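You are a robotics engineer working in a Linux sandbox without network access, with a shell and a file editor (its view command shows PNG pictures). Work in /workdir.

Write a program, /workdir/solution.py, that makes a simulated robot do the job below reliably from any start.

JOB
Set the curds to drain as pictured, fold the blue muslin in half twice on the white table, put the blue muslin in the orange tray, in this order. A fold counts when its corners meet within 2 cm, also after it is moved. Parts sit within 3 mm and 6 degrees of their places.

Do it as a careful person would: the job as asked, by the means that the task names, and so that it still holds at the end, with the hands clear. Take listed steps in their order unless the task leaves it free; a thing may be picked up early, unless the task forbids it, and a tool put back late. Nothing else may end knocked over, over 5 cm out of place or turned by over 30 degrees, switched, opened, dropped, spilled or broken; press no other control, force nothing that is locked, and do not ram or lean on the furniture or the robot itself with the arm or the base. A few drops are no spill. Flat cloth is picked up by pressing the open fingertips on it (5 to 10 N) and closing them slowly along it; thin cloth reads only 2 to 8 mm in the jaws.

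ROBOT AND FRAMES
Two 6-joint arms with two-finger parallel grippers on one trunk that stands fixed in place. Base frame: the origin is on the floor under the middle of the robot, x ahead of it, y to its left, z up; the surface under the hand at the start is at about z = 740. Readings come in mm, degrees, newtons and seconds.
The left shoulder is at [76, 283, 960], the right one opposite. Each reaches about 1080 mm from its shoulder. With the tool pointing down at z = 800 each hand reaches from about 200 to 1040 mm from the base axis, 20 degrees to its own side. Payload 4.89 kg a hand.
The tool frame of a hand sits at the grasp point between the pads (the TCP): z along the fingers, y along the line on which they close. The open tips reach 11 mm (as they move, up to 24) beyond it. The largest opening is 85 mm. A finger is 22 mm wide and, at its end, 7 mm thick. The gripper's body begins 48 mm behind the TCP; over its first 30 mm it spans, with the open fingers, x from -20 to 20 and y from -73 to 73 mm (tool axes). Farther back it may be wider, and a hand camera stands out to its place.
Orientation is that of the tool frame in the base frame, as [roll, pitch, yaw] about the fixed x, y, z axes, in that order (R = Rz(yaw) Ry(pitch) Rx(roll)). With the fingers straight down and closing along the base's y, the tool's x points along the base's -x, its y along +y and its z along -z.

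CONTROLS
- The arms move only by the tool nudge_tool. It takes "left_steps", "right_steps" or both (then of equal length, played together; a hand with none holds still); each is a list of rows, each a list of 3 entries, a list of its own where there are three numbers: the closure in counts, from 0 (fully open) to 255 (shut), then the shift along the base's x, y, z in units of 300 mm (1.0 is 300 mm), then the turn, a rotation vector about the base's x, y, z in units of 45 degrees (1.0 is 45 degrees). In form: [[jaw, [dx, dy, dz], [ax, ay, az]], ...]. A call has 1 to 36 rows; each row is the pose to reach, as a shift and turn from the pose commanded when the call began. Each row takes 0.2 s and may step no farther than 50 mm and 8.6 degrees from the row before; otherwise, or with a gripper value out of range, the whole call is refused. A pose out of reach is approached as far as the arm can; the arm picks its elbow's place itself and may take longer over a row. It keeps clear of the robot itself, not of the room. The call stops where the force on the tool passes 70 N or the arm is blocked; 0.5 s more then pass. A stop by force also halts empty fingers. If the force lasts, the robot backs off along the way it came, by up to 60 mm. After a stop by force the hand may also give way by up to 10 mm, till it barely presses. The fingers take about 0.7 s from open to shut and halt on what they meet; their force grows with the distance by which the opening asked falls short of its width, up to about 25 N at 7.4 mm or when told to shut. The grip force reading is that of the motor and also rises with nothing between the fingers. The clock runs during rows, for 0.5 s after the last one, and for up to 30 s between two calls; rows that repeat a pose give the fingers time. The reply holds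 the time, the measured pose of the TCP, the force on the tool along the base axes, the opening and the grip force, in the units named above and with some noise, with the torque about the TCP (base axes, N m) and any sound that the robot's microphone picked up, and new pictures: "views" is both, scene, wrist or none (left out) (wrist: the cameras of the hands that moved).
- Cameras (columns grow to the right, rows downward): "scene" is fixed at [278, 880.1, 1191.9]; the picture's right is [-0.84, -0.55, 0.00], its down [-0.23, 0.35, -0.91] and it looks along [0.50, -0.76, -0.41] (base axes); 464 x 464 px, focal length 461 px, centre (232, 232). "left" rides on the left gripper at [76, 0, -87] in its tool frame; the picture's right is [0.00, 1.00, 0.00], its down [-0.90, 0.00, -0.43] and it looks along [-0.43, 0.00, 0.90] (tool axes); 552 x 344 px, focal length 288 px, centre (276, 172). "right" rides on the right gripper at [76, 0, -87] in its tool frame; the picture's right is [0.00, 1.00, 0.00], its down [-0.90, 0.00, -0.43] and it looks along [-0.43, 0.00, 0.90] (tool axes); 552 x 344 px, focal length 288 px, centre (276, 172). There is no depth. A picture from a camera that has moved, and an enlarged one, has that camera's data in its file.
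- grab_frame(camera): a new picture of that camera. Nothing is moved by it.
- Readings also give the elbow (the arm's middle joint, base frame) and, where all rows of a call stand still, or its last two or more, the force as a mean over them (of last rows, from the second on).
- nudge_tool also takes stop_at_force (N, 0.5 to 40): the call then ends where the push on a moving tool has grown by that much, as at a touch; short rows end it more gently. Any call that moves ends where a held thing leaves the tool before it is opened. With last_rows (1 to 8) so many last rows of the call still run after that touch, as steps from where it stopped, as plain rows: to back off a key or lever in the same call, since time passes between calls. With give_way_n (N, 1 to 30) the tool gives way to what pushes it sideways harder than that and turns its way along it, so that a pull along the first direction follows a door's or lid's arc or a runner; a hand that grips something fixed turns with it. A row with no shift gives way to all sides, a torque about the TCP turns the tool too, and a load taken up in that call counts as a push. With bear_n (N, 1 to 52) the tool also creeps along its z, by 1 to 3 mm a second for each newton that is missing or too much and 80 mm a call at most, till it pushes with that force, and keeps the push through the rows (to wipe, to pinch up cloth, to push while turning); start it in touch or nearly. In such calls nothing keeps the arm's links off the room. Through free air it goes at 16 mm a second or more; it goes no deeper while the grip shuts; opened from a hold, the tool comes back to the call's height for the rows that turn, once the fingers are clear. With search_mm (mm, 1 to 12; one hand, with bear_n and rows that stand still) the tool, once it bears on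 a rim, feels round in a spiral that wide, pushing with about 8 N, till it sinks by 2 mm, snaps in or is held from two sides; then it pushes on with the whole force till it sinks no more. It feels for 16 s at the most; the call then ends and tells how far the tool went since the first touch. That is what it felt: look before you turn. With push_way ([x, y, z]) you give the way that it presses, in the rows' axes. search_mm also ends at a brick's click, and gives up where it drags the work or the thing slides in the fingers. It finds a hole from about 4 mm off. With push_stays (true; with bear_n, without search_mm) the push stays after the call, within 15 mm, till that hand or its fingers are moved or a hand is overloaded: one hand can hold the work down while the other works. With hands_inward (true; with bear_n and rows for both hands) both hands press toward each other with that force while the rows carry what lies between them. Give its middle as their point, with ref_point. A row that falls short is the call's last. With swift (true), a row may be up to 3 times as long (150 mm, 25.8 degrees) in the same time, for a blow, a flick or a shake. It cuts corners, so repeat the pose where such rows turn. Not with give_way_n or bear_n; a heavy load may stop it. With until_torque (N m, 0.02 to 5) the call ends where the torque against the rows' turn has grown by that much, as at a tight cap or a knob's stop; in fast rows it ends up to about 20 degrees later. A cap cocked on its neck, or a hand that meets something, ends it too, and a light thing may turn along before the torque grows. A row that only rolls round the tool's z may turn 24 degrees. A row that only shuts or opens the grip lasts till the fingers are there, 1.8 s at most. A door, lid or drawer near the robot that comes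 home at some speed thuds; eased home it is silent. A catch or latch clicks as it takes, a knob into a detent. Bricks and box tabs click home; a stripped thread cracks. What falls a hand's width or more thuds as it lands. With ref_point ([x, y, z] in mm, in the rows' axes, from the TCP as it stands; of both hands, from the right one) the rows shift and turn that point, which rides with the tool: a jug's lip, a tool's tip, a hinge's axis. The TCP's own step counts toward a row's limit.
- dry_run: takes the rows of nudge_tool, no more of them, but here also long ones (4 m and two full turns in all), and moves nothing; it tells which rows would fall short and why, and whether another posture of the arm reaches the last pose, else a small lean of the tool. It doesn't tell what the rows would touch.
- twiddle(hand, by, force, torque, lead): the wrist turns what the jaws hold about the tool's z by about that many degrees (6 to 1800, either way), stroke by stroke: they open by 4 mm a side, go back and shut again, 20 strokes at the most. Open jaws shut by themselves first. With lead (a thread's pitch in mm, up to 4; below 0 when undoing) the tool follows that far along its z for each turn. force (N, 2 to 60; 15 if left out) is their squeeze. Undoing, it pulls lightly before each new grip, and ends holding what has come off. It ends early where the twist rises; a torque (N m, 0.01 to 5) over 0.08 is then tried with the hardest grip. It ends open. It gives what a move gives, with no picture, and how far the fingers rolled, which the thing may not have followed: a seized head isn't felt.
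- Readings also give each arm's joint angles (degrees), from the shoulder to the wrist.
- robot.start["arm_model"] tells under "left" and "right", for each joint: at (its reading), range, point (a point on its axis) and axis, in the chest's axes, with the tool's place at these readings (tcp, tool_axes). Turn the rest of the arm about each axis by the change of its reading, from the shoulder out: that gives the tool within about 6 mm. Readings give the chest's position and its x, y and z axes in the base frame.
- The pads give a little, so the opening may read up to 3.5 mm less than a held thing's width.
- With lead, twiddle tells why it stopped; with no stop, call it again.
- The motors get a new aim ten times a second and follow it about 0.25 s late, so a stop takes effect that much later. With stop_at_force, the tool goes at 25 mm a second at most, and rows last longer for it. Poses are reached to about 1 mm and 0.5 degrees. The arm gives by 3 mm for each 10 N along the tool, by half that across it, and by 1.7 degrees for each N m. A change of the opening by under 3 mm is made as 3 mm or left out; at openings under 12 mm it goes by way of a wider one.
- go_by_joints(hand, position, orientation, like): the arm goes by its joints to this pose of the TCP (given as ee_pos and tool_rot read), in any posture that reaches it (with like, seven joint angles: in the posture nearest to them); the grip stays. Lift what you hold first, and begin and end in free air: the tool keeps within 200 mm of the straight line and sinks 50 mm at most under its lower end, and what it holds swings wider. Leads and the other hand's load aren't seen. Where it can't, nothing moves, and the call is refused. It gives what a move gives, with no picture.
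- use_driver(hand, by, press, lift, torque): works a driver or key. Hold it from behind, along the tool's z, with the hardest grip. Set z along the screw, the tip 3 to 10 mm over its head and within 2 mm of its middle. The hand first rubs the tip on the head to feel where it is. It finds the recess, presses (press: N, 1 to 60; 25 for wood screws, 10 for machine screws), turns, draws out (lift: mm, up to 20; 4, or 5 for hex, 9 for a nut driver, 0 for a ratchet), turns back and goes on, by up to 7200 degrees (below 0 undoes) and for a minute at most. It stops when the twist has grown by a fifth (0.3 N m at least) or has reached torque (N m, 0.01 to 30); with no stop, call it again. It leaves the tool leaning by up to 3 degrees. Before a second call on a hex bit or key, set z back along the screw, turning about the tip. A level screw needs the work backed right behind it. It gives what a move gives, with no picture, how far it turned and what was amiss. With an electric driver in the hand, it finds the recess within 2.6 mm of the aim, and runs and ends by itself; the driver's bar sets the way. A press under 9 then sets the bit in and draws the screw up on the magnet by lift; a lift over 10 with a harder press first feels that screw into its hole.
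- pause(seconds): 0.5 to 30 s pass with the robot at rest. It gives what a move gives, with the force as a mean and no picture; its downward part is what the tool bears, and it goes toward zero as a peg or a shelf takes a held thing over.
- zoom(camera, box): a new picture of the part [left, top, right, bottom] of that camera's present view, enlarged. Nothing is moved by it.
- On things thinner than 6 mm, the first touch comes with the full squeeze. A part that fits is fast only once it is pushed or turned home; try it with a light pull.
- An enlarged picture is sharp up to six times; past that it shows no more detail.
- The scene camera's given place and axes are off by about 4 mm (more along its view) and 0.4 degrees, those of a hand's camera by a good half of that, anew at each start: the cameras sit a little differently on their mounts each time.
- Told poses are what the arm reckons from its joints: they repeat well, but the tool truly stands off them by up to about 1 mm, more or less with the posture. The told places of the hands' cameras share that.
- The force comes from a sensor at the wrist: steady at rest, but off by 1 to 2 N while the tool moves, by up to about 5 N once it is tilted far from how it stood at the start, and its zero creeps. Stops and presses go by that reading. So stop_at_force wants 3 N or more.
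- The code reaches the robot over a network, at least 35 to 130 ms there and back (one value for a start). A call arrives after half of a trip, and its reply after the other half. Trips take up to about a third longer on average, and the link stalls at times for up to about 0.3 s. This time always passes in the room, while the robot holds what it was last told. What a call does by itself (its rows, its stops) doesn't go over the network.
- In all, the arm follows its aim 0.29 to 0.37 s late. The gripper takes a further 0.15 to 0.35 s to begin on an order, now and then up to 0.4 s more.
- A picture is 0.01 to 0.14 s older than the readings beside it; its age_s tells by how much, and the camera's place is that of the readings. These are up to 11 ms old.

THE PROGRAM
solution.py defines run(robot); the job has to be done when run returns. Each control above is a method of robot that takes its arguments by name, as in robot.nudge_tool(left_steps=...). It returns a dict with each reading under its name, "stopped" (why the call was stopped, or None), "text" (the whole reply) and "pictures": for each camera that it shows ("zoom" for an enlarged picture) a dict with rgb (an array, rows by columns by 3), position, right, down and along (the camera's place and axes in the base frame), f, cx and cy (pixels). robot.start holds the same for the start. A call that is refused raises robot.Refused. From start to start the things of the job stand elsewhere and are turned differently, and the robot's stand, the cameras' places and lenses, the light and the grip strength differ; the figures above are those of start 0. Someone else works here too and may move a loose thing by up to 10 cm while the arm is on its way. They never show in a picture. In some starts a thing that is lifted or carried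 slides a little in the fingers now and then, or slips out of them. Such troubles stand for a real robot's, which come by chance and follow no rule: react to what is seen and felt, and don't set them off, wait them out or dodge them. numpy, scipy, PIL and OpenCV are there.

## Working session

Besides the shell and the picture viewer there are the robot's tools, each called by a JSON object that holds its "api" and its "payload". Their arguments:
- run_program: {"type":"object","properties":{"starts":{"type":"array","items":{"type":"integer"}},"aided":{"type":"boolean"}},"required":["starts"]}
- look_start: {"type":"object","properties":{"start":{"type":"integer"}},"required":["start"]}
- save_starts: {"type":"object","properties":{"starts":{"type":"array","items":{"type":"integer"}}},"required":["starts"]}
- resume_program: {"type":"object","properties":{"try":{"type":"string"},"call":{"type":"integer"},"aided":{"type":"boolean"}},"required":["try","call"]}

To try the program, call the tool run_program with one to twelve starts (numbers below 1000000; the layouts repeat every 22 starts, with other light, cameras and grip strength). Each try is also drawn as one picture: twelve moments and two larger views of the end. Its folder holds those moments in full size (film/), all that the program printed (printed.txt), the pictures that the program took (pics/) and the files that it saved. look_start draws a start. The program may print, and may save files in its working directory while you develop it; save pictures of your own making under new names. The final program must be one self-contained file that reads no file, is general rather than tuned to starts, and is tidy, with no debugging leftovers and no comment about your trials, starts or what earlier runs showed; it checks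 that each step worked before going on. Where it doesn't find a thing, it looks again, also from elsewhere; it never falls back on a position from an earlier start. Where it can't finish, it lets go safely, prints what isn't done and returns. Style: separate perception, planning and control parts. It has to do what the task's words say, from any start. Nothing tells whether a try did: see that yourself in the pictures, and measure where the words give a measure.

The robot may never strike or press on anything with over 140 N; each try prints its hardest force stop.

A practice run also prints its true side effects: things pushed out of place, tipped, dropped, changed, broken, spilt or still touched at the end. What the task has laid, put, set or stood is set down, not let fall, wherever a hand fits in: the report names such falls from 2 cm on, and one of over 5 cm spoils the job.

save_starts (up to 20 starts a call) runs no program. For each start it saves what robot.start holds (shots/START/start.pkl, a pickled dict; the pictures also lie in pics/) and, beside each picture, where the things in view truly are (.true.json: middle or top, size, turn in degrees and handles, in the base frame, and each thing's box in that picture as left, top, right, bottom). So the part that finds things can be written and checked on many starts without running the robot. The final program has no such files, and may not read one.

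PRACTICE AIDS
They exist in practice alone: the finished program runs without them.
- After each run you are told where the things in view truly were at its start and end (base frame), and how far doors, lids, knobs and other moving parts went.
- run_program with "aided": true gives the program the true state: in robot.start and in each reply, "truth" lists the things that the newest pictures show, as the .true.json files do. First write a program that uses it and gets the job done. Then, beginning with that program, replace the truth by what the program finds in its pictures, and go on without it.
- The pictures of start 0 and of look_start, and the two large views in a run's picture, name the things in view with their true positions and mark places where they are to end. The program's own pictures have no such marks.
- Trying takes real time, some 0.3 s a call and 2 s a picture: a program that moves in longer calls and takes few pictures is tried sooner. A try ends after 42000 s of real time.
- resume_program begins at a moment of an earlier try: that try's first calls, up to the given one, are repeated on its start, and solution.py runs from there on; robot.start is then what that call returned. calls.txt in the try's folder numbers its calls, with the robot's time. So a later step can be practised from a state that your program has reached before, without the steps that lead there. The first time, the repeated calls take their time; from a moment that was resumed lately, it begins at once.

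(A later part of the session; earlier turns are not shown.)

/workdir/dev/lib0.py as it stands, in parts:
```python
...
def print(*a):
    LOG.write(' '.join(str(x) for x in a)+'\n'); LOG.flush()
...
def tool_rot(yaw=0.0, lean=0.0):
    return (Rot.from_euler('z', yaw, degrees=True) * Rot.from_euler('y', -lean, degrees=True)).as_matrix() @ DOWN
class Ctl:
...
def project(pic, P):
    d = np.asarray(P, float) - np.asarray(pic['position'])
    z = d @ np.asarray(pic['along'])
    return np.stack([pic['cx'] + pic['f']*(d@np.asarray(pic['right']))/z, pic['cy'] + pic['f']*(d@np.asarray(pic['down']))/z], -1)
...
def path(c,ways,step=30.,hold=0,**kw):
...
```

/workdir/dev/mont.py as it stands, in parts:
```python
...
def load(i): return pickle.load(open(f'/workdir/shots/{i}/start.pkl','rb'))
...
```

```bash
cd /workdir; cat dev/lib1.py; cat dev/e11.py; cat dev/util.py; cat dev/grid.py; cat dev/cl.py; nproc
```

```text
import cv2
def back(pic,uv,z):
    uv=np.asarray(uv,float); P=np.asarray(pic['position'])
    d=np.asarray(pic['along'])+((uv[...,0:1]-pic['cx'])*np.asarray(pic['right'])+(uv[...,1:2]-pic['cy'])*np.asarray(pic['down']))/pic['f']
    return P+d*((z-P[2])/d[...,2:3])
def outline(pic,z=744):
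    im=pic['rgb'].astype(float); m=((im[...,2]-im[...,0])/(im.sum(2)+20)>0.09).astype(np.uint8)
    cs,_=cv2.findContours(cv2.morphologyEx(m,cv2.MORPH_OPEN,np.ones((3,3))),cv2.RETR_EXTERNAL,cv2.CHAIN_APPROX_NONE)
    return back(pic,max(cs,key=cv2.contourArea)[:,0]+0.5,z)
def pinch(c,hs,F=7):
    path(c,{h:[(None,None,None)] for h in hs},hold=4,bear_n=F)
    for k in range(3):
        w=max(c.r[h+'_grip_width'] for h in hs)
        n=max(2,int(round(w/3.4)))
        for h in hs: c.jaw[h]=jaw(c.r[h+'_grip_width'])
        a={h+'_steps':c.rows(h,[(None,None,255)],n=[n]) for h in hs}
        c.r=c.robot.nudge_tool(**{k:v+[v[-1]] for k,v in a.items()},bear_n=F)
        for h in hs: c.say(h)
        if not c.r['stopped']: break
class Two:
    def __init__(s,c,L,R,yaws,W=35,F=7):
        s.c=c; s.yaws=yaws; d=L-R; s.a0=math.degrees(math.atan2(d[1],d[0]))-90
        Q={h:tool_rot(s.a0+y) for h,y in zip(('left','right'),yaws)}
        P={'left':V3(L[0],L[1],764),'right':V3(R[0],R[1],764)}
        path(c,{h:[(P[h]+[0,0,130],Q[h],jaw(W)),(P[h]+[0,0,45],Q[h]),(P[h]+[0,0,12],Q[h]),(P[h]+[0,0,4],Q[h])] for h in P},45,hold=1)
        pinch(c,list(P),F)
        pl,pr=c.pose('left')[0],c.pose('right')[0]; s.m=(pl+pr)/2; s.m[2]=740; s.half=np.linalg.norm(pl-pr)/2-1; s.u=X
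    def go(s,seq,j=None,**kw):
        out={}
        for h,sg,y in (('left',1,s.yaws[0]),('right',-1,s.yaws[1])):
            out[h]=[]
            for p,a,l in seq:
                T=rot(np.cross(Z,s.u),l)@tool_rot(a+y)
                out[h].append(reach(h,V3(*p)+sg*s.half*rot(Z,a)@Y,T,8)+(j,))
        return path(s.c,out,**kw)
    def lift(s,**kw):
        s.go([(s.m+[0,0,30],s.a0,0),(s.m+[0,0,160],s.a0,0)],step=18,hold=2,**kw)
    def release(s,e,a,lean,how):
        u=s.u
        s.go([(e,a,lean)],jaw(30),hold=1)
        if how=='sweep':
            f=e.copy(); f[2]=747; s.go([(f+u*8,a,lean),(f+u*48,a,lean),(f+u*55+[0,0,20],a,lean),(f+u*55+[0,0,110],a,0)],step=25)
        else: s.go([(e+u*20+[0,0,26],a,lean),(e+u*20+[0,0,106],a,0)],step=40)
def fold1(c,side,lean,how,shift=0):
    t=Two(c,V3(832.5+2.5+shift*side,33.5-12,0),V3(830+shift*side,-269+12,0),(-90,-90)); t.lift()
    t.u=u=Y*side; s=V3(764,-120,740)-u*100
    t.go([(t.m+(s-t.m)*k+[0,0,160],t.a0+(90-t.a0)*k,0) for k in np.arange(1,7)/6],step=22,hold=1)
    t.go([(s+u*d+[0,0,h],90,l*lean) for d,h,l in ((15,135,0),(45,118,0),(85,85,0.2),(130,45,0.6),(165,12,1))],step=20)
    t.release(s+u*165+[0,0,12],90,lean,how)
    r=path(c,{'left':[((700,0,960),tool_rot(-40),0),((770,-70,1000),tool_rot(-90))],'right':[((850,-260,930),tool_rot(30)),((770,-290,930),tool_rot(90))]},45,views='wrist')
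    return outline(r['pictures']['left'])
def tray(c):
    t=[q for q in c.robot.start['truth'] if q['name']=='cloth tray'][0]; return V3(*t['top']),t['yaw']
def tpose(p,z,ang,off=90,lean=0):
    return reach('right',V3(p[0],p[1],z),rot(np.cross(Z,rot(Z,ang)@X),lean)@tool_rot(ang+off))
def finish(c,p,a,off=90,lean=0,W=34):
    T,_=tray(c); u=rot(Z,a)@X
    path(c,{'right':[(None,None,jaw(W))]},hold=1)
    path(c,{'right':[tpose(p+u*6,790,a,off,lean),tpose(p,830,a,off),tpose(T+[0,0,0],960,-90)+(0,)]},40,views='wrist')
    szoom(c,T,140)
def cp(tip,lean,roll,j=None,az=0):
    Q=rot(Z,az)@rot(Y,-lean)@tool_rot(roll); return (V3(*tip)-24*Q[:,2],Q,j)
def fold1e(c,over=30):
    t=Two(c,V3(831.5,33.5-12,0),V3(828.5,-269+12,0),(90,90)); t.lift()
    t.u=u=X; E=V3(605-over+139,-112,740); S=V3(562,-112,740)
    t.go([(S+[0,0,160],0,0),(S+[0,0,60],0,0),(S+u*40+[0,0,40],0,0),(E-u*40+[0,0,25],0,0),(E+[0,0,12],0,0)],step=25)
    t.go([(E+[0,0,12],0,0)],jaw(30),hold=1)
    t.go([(E+[8,0,12],0,0),(E+[45,0,12],0,0),(E+[50,0,30],0,0),(E+[20,0,140],0,0)],step=30)
    r=path(c,{'left':[((660,60,960),tool_rot(40),0),((640,20,930),tool_rot(0))],'right':[((640,-330,930),tool_rot(90)),cp((545,-250,860),40,90,jaw(40))]},45,views='wrist')
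    return outline(r['pictures']['left'],743)
def clampA(c,r,lean):
    C=corners(r); yA=min(C[0,1],C[3,1]); tip=V3(602,yA-12,741)
    path(c,{'right':[cp(tip+[-50,0,40],lean,90),cp(tip+[-48,0,-2],lean,90),cp(tip-[0,0,1],lean,90)]},40,hold=1)
    path(c,{'right':[cp(tip,lean,90,255)]},hold=2); return tip
def pinchB(c,O,W,inset,gap):
    n=O[(O[:,1]>-10)&(O[:,1]<20)]; xc=n[:,0].max(); n=O[(np.abs(O[:,0]-(xc-inset))<10)]; ye=n[:,1].max(); print('crease corner',xc,ye)
    L=V3(xc-inset,ye+gap-W/2,764)
    path(c,{'left':[(L+[0,0,100],tool_rot(0),jaw(W)),(L+[0,0,14],None),(L+[0,0,4],None)]},45,hold=1)
    path(c,{'left':[(None,None,None)]},hold=4,bear_n=7)
    n=int(W/3.4); rows=[[int(jaw(W)+(255-jaw(W))*k/n),[0,-(W/2-2)*min(1,max(0,(k-1.0)/n))/300,0],[0,0,0]] for k in range(1,n+1)]
    rows+=[[255,[0,-(W/2-2)/300,0],[0,0,0]]]; c.jaw['left']=255
    c.r=c.robot.nudge_tool(left_steps=rows,bear_n=7); c.say('left'); cloth(c.r)
    if c.r['stopped']: path(c,{'left':[(None,None,255)]},hold=2,bear_n=7)
    return c.pose('left')[0]-[0,0,24],ye
def fold2e(c,O,first,W,inset,gap,pitch,sweep,lean=60,apex=.75):
    r=szoom(c,[660,-110,750],200); C=corners(r); A=(C[0]+C[3])/2; B=(C[1]+C[2])/2
    if first=='clamp': tip=clampA(c,r,lean); L,ye=pinchB(c,O,W,inset,gap)
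    else:
        L,ye=pinchB(c,O,W,inset,gap); r=szoom(c,[660,A[1],760],130); C=corners(r); A=(C[0]+C[3])/2; tip=clampA(c,r,lean)
    ys=(A[1]+B[1])/2
    end=V3(tip[0]+B[0]-A[0],B[1]+(A[1]-tip[1]),752)
    def arc(P,E,th,k):
        l=(P[1]-E[1])/2; s=(1-math.cos(th)*(1-0.1*math.sin(th)))/2
        return P+(E-P)*s+Z*(k*l*math.sin(th))
    LE=V3(L[0]+B[0]-A[0],2*ys-L[1]+6,754)
    def lp(p,t=180): return reach('left',p,rot(X,pitch*max(0,(t-60)/120))@tool_rot(0),12)
    ths=[15,35,60,90,115,140,160,172,180]
    path(c,{'right':[cp(arc(tip,end,math.radians(t),apex),lean,np.interp(t,[0,50,110,165,180],[90,25,-25,-85,-90])) for t in ths],'left':[lp(arc(L,LE,math.radians(t),apex),t) for t in ths]},22,hold=1); szoom(c,[660,B[1]+60,760],130)
    path(c,{'left':[(None,None,jaw(30))]},hold=1)
    if sweep: path(c,{'left':[lp(LE+[0,-10,-5]),lp(LE+[0,-sweep,-5]),lp(LE+[0,-sweep,50],0),((640,-180,930),tool_rot(0),0)]},25)
    else: path(c,{'left':[lp(LE+[0,-15,25]),lp(LE+[0,-15,60],0),((640,-180,930),tool_rot(0),0)]},35)
    path(c,{'right':[cp(end,lean,-90,jaw(16))]},hold=1)
    path(c,{'right':[cp(end+[-15,0,-2],lean,-90),cp(end+[-45,0,-4],lean,-90),cp(end+[-50,0,-10],lean,-90,jaw(45))]},25)
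    path(c,{'left':[((600,-200,930),tool_rot(0),0)]},45,views='wrist'); r=szoom(c,[660,B[1]+60,750],130)
    path(c,{'left':[((600,200,1000),tool_rot(0))]},45)
    return r,lean
def carry(c,r,lean,az):
    C=corners(r); tip=V3(602-11*math.sin(math.radians(az)),C[:,1].max()+9+18*math.tan(math.radians(az))*0.3,741); d=rot(Z,az)@X
    path(c,{'right':[cp(tip-d*45-[0,0,2],lean,-90,jaw(45),az),cp(tip-[0,0,1],lean,-90,None,az)]},30,hold=1)
    path(c,{'right':[cp(tip,lean,-90,255,az)]},hold=2); szoom(c,tip,110)
    g=V3(1,1,0)/math.sqrt(2)
    path(c,{'right':[cp(tip+g*s+[0,0,h],l,-90,None,az) for s,h,l in ((0,20,lean*.85),(15,80,lean*.5),(50,160,lean*.2),(90,225,0))]},25); szoom(c,tip+g*90+[0,0,120],170)
    T,yaw=tray(c); a=pick(-110,yaw,45); u=rot(Z,a)@X; off=90-(45-az)*0.6
    path(c,{'right':[tpose(T-u*115,965,a,off)]},25,hold=2)
    path(c,{'right':[tpose(T-u*105,925,a,off),tpose(T-u*35,860,a,off),tpose(T+u*40,795,a,off),tpose(T+u*85,756,a,off)]},22)
    finish(c,T+u*85,a,off)
def pick(a,yaw,base): return min([yaw+base+90*k for k in range(-4,5)],key=lambda b:abs(b-a))
def run(robot):
    c = Ctl(robot); V=which(robot)
    first,W,inset,gap,pitch,sweep,az={0:('clamp',34,16,3,0,40,0),1:('pinch',34,16,3,0,0,20),2:('clamp',34,24,3,0,0,20),3:('clamp',28,14,3,0,35,20),4:('pinch',40,16,4,-15,0,0),10:('clamp',34,12,5,15,40,30)}[V]
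    O=fold1e(c)
    r,lean=fold2e(c,O,first,W,inset,gap,pitch,sweep)
    carry(c,r,lean,az)
import json, numpy as np, cv2, glob
from PIL import Image
def loadpic(fn):
    fn=fn.replace('.png','')
    p=json.load(open(fn+'.json'))
    for k in ('position','right','down','along'): p[k]=np.array(p[k],float)
    p['rgb']=np.array(Image.open(fn+'.png').convert('RGB')); return p
def project(pic, P):
    d = np.asarray(P, float) - np.asarray(pic['position'])
    z = d @ np.asarray(pic['along'])
    return np.stack([pic['cx'] + pic['f']*(d@np.asarray(pic['right']))/z, pic['cy'] + pic['f']*(d@np.asarray(pic['down']))/z], -1)
def back(pic,uv,z):
    uv=np.asarray(uv,float)
    d=pic['along']+((uv[...,0:1]-pic['cx'])*pic['right']+(uv[...,1:2]-pic['cy'])*pic['down'])/pic['f']
    return pic['position']+d*((z-pic['position'][2])/d[...,2:3])
def rect(pic,c,z,half,res):
    n=int(2*half/res); g=(np.arange(n)-(n-1)/2)*res
    X,Y=np.meshgrid(c[0]+g,c[1]+g,indexing='ij')
    uv=project(pic,np.stack([X,Y,np.full_like(X,z)],-1)).astype(np.float32)-0.5
    return cv2.remap(pic['rgb'],uv[...,0],uv[...,1],cv2.INTER_LINEAR)
def lastrun(k=-1): return sorted(glob.glob('/workdir/runs/*'))[k]
import sys
from PIL import Image, ImageDraw
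out=sys.argv[1]; cols=int(sys.argv[2]); sc=float(sys.argv[3]); fs=sys.argv[4:]
ims=[Image.open(f).convert('RGB') for f in fs]
ims=[i.resize((int(i.width*sc),int(i.height*sc)),Image.LANCZOS) for i in ims]
w=max(i.width for i in ims); h=max(i.height for i in ims)
W=Image.new('RGB',(w*cols,h*((len(ims)+cols-1)//cols)))
d=ImageDraw.Draw(W)
for n,i in enumerate(ims):
    W.paste(i,(w*(n%cols),h*(n//cols))); d.text((w*(n%cols)+3,h*(n//cols)+3),fs[n].split('/')[-1],fill=(255,0,255))
W.save(out)
import sys,re,ast,numpy as np
for f in sys.argv[1:]:
    print('==',f); last=None; t=''; ws={}
    for l in open(f+'/log.txt'):
        m=re.match(r'([\d.]+) (left|right) .* w ([\d.]+)',l)
        if m: t=m.group(1); ws[m.group(2)[0]]=m.group(3)
        if l.startswith(('stopped','SHORT')): print(l[:250].strip())
        m=re.search(r'CLOTH (\[\[.*\]\]) ([\d.]+) ([\d.]+)',l)
        if m:
            C=np.array(ast.literal_eval(m.group(1)))
            if last is None or np.abs(C-last).max()>5:
                D=np.linalg.norm(C[:,None]-C[None],axis=2)
                print(t,' '.join('%d,%d,%d'%tuple(c-[0,0,740]) for c in C),'top',int(float(m.group(2)))-740,m.group(3),'| 03:%d 12:%d max:%d'%(D[0,3],D[1,2],D.max()),ws.get('l'),ws.get('r'))
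                last=C
2
```

View /workdir/start0/pics/000_scene.png

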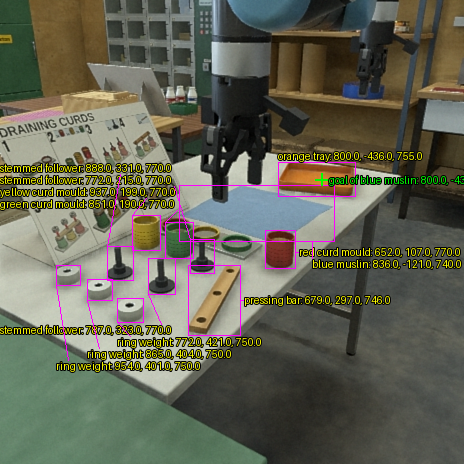

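```bash
cd /workdir; ls runs/004_start0 runs/004_start0/pics runs/002_start0/pics; cat dev/a1.py; python3 -c "
import json
d=json.load(open('shots/0/pics/000_scene.true.json'))
for t in d['things']: print(t)
print([k for k in d])
"; ls shots/0 shots/0/pics
```

```text
runs/002_start0/pics:
000_left.json
000_left.png
000_right.json
000_right.png
000_scene.json
000_scene.png
001_zoom.json
001_zoom.png
002_zoom.json
002_zoom.png
003_zoom.json
003_zoom.png
004_zoom.json
004_zoom.png
005_zoom.json
005_zoom.png
006_zoom.json
006_zoom.png

runs/004_start0:
calls.txt
film
film.png
pics
printed.txt
solution.py

runs/004_start0/pics:
000_left.json
000_left.png
000_right.json
000_right.png
000_scene.json
000_scene.png
001_left.json
001_left.png
002_zoom.json
002_zoom.png
003_zoom.json
003_zoom.png
004_zoom.json
004_zoom.png
005_zoom.json
005_zoom.png
006_left.json
006_left.png
008_zoom.json
008_zoom.png
009_zoom.json
009_zoom.png
010_zoom.json
010_zoom.png
011_left.json
011_left.png
012_left.json
012_left.png
012_scene.json
012_scene.png
013_zoom.json
013_zoom.png
014_zoom.json
014_zoom.png
015_zoom.json
015_zoom.png
import sys; sys.path.insert(0,'/workdir/dev')
from util import *
d='/workdir/runs/004_start0/pics/'
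out=[]
for f,c,z in [('003_zoom',(838,101),758),('004_zoom',(924,101),758),('005_zoom',(851,190),800),('008_zoom',(787,323),745),('009_zoom',(888,331),745),('010_zoom',(865,404),760)]:
    p=loadpic(d+f); im=rect(p,c,z,45,0.18); im=np.clip(im*1.6,0,255).astype(np.uint8)
    for k in range(-40,41,10):
        q=int(250+k/0.18); cv2.line(im,(q,245),(q,255),(255,0,255),1); cv2.line(im,(245,q),(255,q),(255,0,255),1)
    out.append(im)
Image.fromarray(np.vstack([np.hstack(out[:3]),np.hstack(out[3:])])).save('/workdir/dev/g.png')
p=loadpic(d+'001_left'); print(back(p,[[165,230],[497,235],[247,215],[310,215],[218,221]],740))
{'name': 'green curd mould', 'centre': [851.0, 190.0, 770.0], 'size': [58.0, 58.0, 60.0], 'yaw': -96.0, 'tilt': 0, 'foot_top_z': [740.0, 800.0], 'box': [165, 222, 193, 258]}
{'name': 'stemmed follower', 'centre': [787.0, 323.0, 770.0], 'size': [50.0, 50.0, 60.0], 'yaw': -85.0, 'tilt': 0, 'foot_top_z': [740.0, 800.0], 'box': [148, 258, 175, 294]}
{'name': 'ring weight', 'centre': [772.0, 421.0, 750.0], 'size': [42.0, 42.0, 20.0], 'yaw': -90.0, 'tilt': 0, 'foot_top_z': [740.0, 760.0], 'box': [117, 298, 143, 322]}
{'name': 'yellow curd mould', 'centre': [937.0, 199.0, 770.0], 'size': [58.0, 58.0, 60.0], 'yaw': -91.0, 'tilt': 0, 'foot_top_z': [740.0, 800.0], 'box': [132, 215, 160, 250]}
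{'name': 'stemmed follower', 'centre': [772.0, 215.0, 770.0], 'size': [50.0, 50.0, 60.0], 'yaw': -78.0, 'tilt': 0, 'foot_top_z': [740.0, 800.0], 'box': [190, 239, 214, 273]}
{'name': 'ring weight', 'centre': [865.0, 404.0, 750.0], 'size': [42.0, 42.0, 20.0], 'yaw': -60.0, 'tilt': 0, 'foot_top_z': [740.0, 760.0], 'box': [87, 279, 112, 300]}
{'name': 'red curd mould', 'centre': [652.0, 107.0, 770.0], 'size': [58.0, 58.0, 60.0], 'yaw': -90.0, 'tilt': 0, 'foot_top_z': [740.0, 800.0], 'box': [265, 230, 295, 268]}
{'name': 'stemmed follower', 'centre': [888.0, 331.0, 770.0], 'size': [50.0, 50.0, 60.0], 'yaw': -89.0, 'tilt': 0, 'foot_top_z': [740.0, 800.0], 'box': [107, 246, 133, 280]}
{'name': 'ring weight', 'centre': [954.0, 401.0, 750.0], 'size': [42.0, 42.0, 20.0], 'yaw': -82.0, 'tilt': 0, 'foot_top_z': [740.0, 760.0], 'box': [56, 265, 80, 285]}
{'name': 'pressing bar', 'centre': [679.0, 297.0, 746.0], 'size': [212.0, 30.0, 12.0], 'yaw': -73.0, 'tilt': 0, 'foot_top_z': [740.0, 752.0], 'box': [188, 265, 240, 335]}
{'name': 'blue muslin', 'centre': [836.0, -121.0, 740.0], 'corners': [[681.0, 38.0, 741.0], [678.0, -265.0, 741.0], [982.0, -273.0, 741.0], [984.0, 29.0, 742.0]], 'top_z': 742.0, 'own_corners': [[681.0, 38.0, 741.0], [678.0, -265.0, 741.0], [982.0, -273.0, 741.0], [984.0, 29.0, 742.0]], 'lies_open': 1.0, 'box': [179, 185, 334, 241]}
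{'name': 'white table', 'top': [950.0, -70.0, 740.0], 'size': [1190.0, 690.0], 'yaw': -90.0}
{'name': 'cloth tray', 'top': [800.0, -436.0, 744.0], 'size': [214.0, 214.0], 'yaw': -72.0}
{'name': 'orange tray', 'centre': [800.0, -436.0, 755.0], 'size': [220.0, 220.0, 30.0], 'yaw': -72.0, 'tilt': 0, 'foot_top_z': [740.0, 770.0], 'box': [278, 162, 355, 196]}
['time_s', 'things']
shots/0:
pics
start.pkl

shots/0/pics:
000_left.json
000_left.png
000_left.true.json
000_right.json
000_right.png
000_right.true.json
000_scene.json
000_scene.png
000_scene.true.json
```

```bash
cd /workdir; python3 dev/grid.py dev/g.png 3 0.8 runs/004_start0/pics/001_left.png runs/004_start0/pics/00[2345]_zoom.png runs/004_start0/pics/006_left.png runs/004_start0/pics/00[89]_zoom.png runs/004_start0/pics/010_zoom.png runs/004_start0/pics/011_left.png runs/004_start0/pics/012_left.png runs/004_start0/pics/013_zoom.png; cat runs/004_start0/pics/001_left.json; python3 dev/grid.py dev/m1.png 2 1 runs/002_start0/pics/00[1234]_zoom.png
```

```text
{"position": [774.8, 100.9, 1038.0], "right": [-0.0003, 1.0, -0.0003], "down": [0.9033, 0.0004, 0.429], "along": [0.429, -0.0002, -0.9033], "f": 287.5, "cx": 276.0, "cy": 172.0, "age_s": 0.073}
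```

View /workdir/dev/g.png

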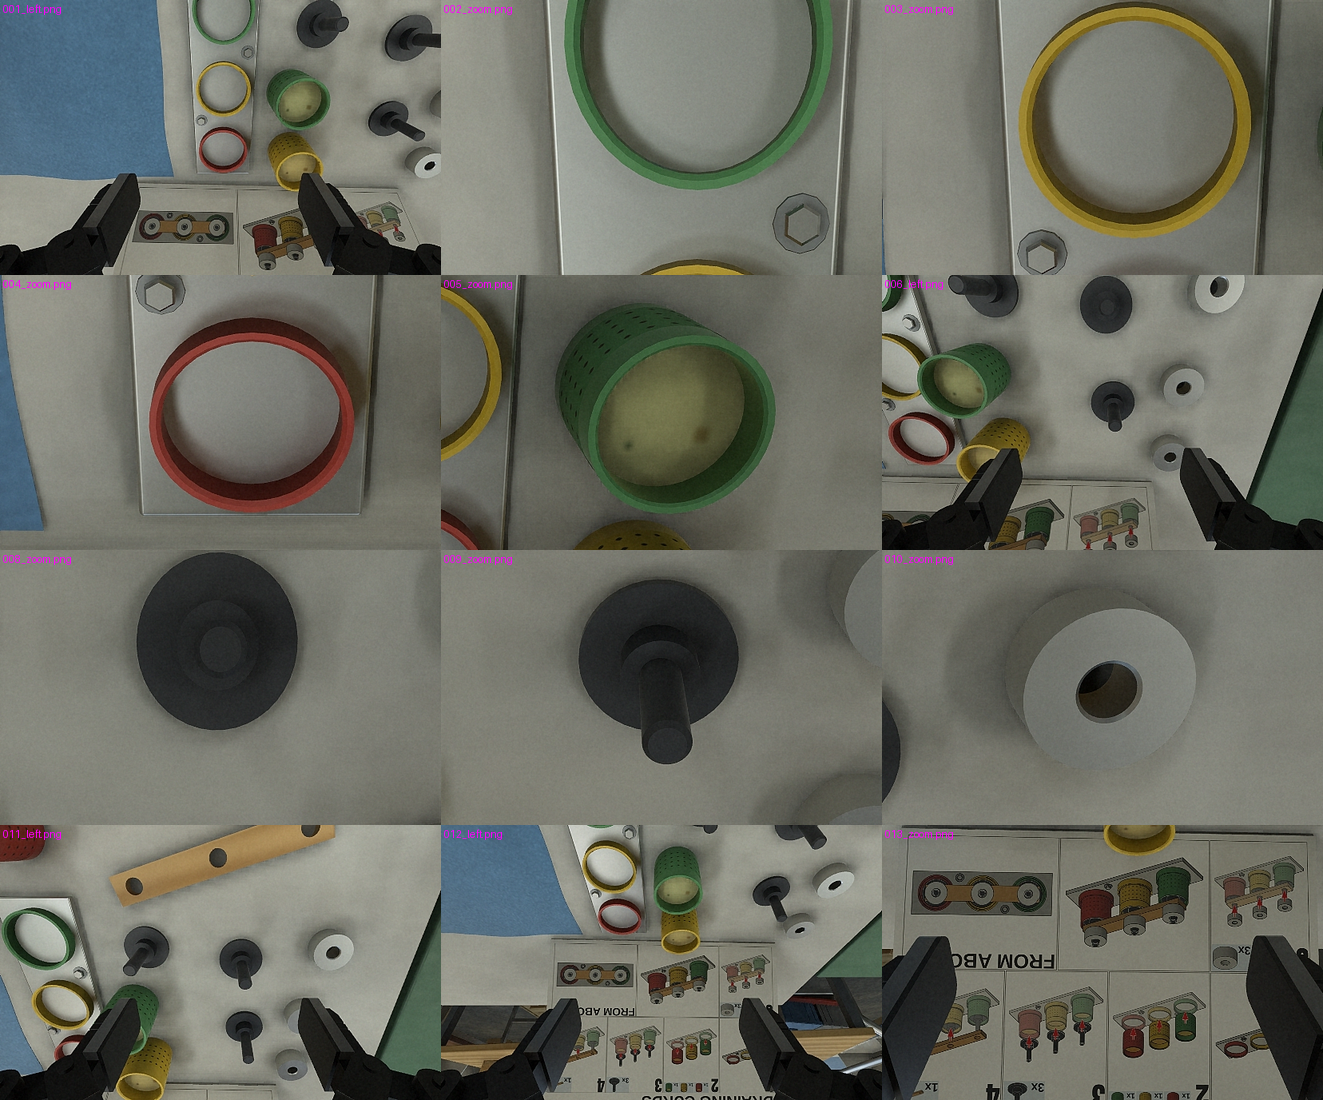

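View /workdir/dev/m1.png

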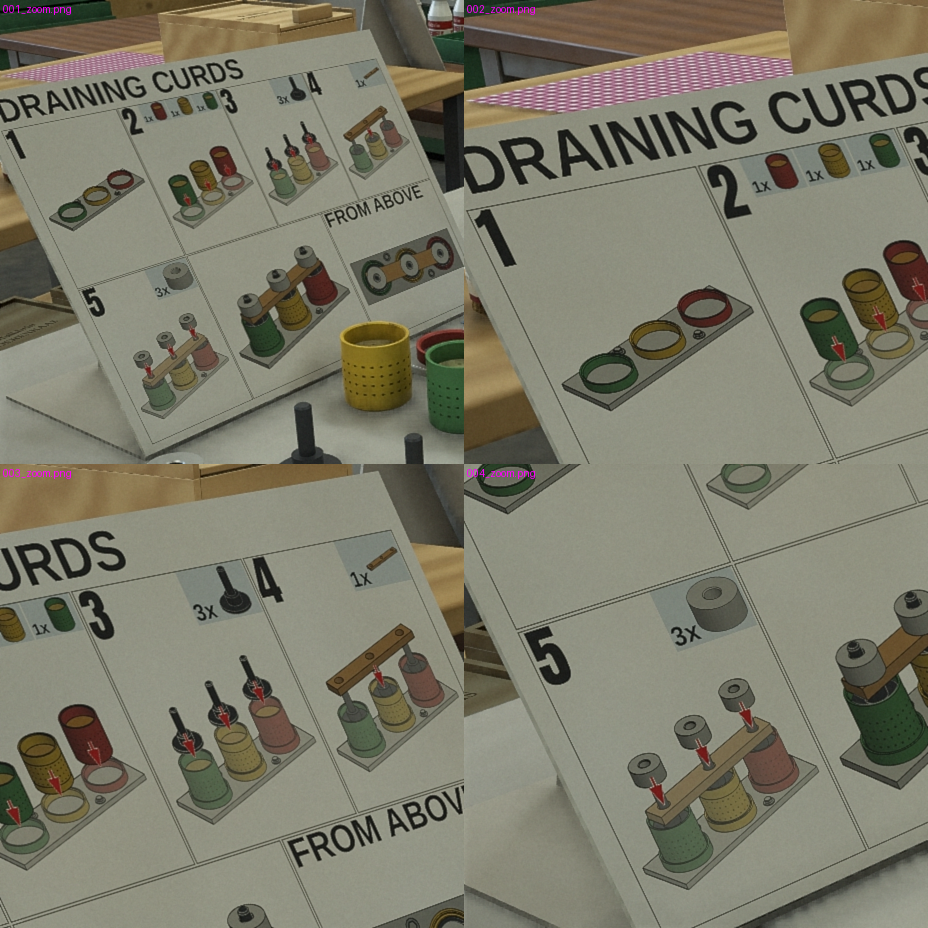

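```bash
cd /workdir; cat > dev/p1.py <<'EOF'
REC=[]
def note(tag,r,cam):
    REC.append(dict(tag=tag,pic=r['pictures'][cam],truth=r.get('truth'),pose={k:r.get(k) for k in ('left_ee_pos','left_tool_rot','right_ee_pos','right_tool_rot')}))
def zoomat(c,h,pic,P,half,tag):
    u,v=project(pic,P); w=half*pic['f']/((np.array(P)-pic['position'])@np.array(pic['along'])); hh=max(w,29); ww=hh*552/344
    u=np.clip(u,ww,552-ww); v=np.clip(v,hh,344-hh)
    r=c.robot.zoom(camera=h,box=[int(u-ww),int(v-hh),int(u+ww),int(v+hh)]); note(tag,r,'zoom')
def run(robot):
    c=Ctl(robot); T=robot.start['truth']
    def view(h,p,R,tag):
        r=path(c,{h:[(p,R,0)]},45,hold=1,views='wrist'); note(tag,r,h); return r['pictures'][h]
    view('left',(780,400,1035),tool_rot(-90),'S1')
    view('left',(780,230,1035),tool_rot(-90),'S2')
    for tag,p,y in (('C2',(845,78,900),-90),('C3',(800,104,930),0),('C1',(845,130,900),90)):
        pic=view('left',p,tool_rot(y),tag)
        for k,x in enumerate((759,844,930)): zoomat(c,'left',pic,(x,104,755),45,tag+'r%d'%k)
    view('left',(780,250,1035),tool_rot(90),'S3')
    view('left',(720,250,1035),tool_rot(0),'S4')
    seen=set()
    for t in T:
        if t['name'] in ('green curd mould','red curd mould','yellow curd mould','stemmed follower','ring weight','pressing bar') and t['name'] not in seen:
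            seen.add(t['name']); P=np.array(t['centre']); bar='bar' in t['name']
            pic=view('left',(P[0],P[1],P[2]+130),tool_rot(t['yaw']) if bar else tool_rot(-10,14),'H '+t['name'])
            zoomat(c,'left',pic,P,50,'Z '+t['name'])
    view('left',(640,100,1035),tool_rot(0),'E1')
    view('left',(640,300,1035),tool_rot(0),'E2')
    view('right',(640,-250,1035),tool_rot(0),'R1')
    view('right',(760,-150,1100),tool_rot(0),'R2')
    view('right',(780,-440,1080),tool_rot(0),'R3')
    pickle.dump(REC,open('rec.pkl','wb'))
EOF
cat dev/lib0.py dev/p1.py > solution.py
```

```text
(no output)
```

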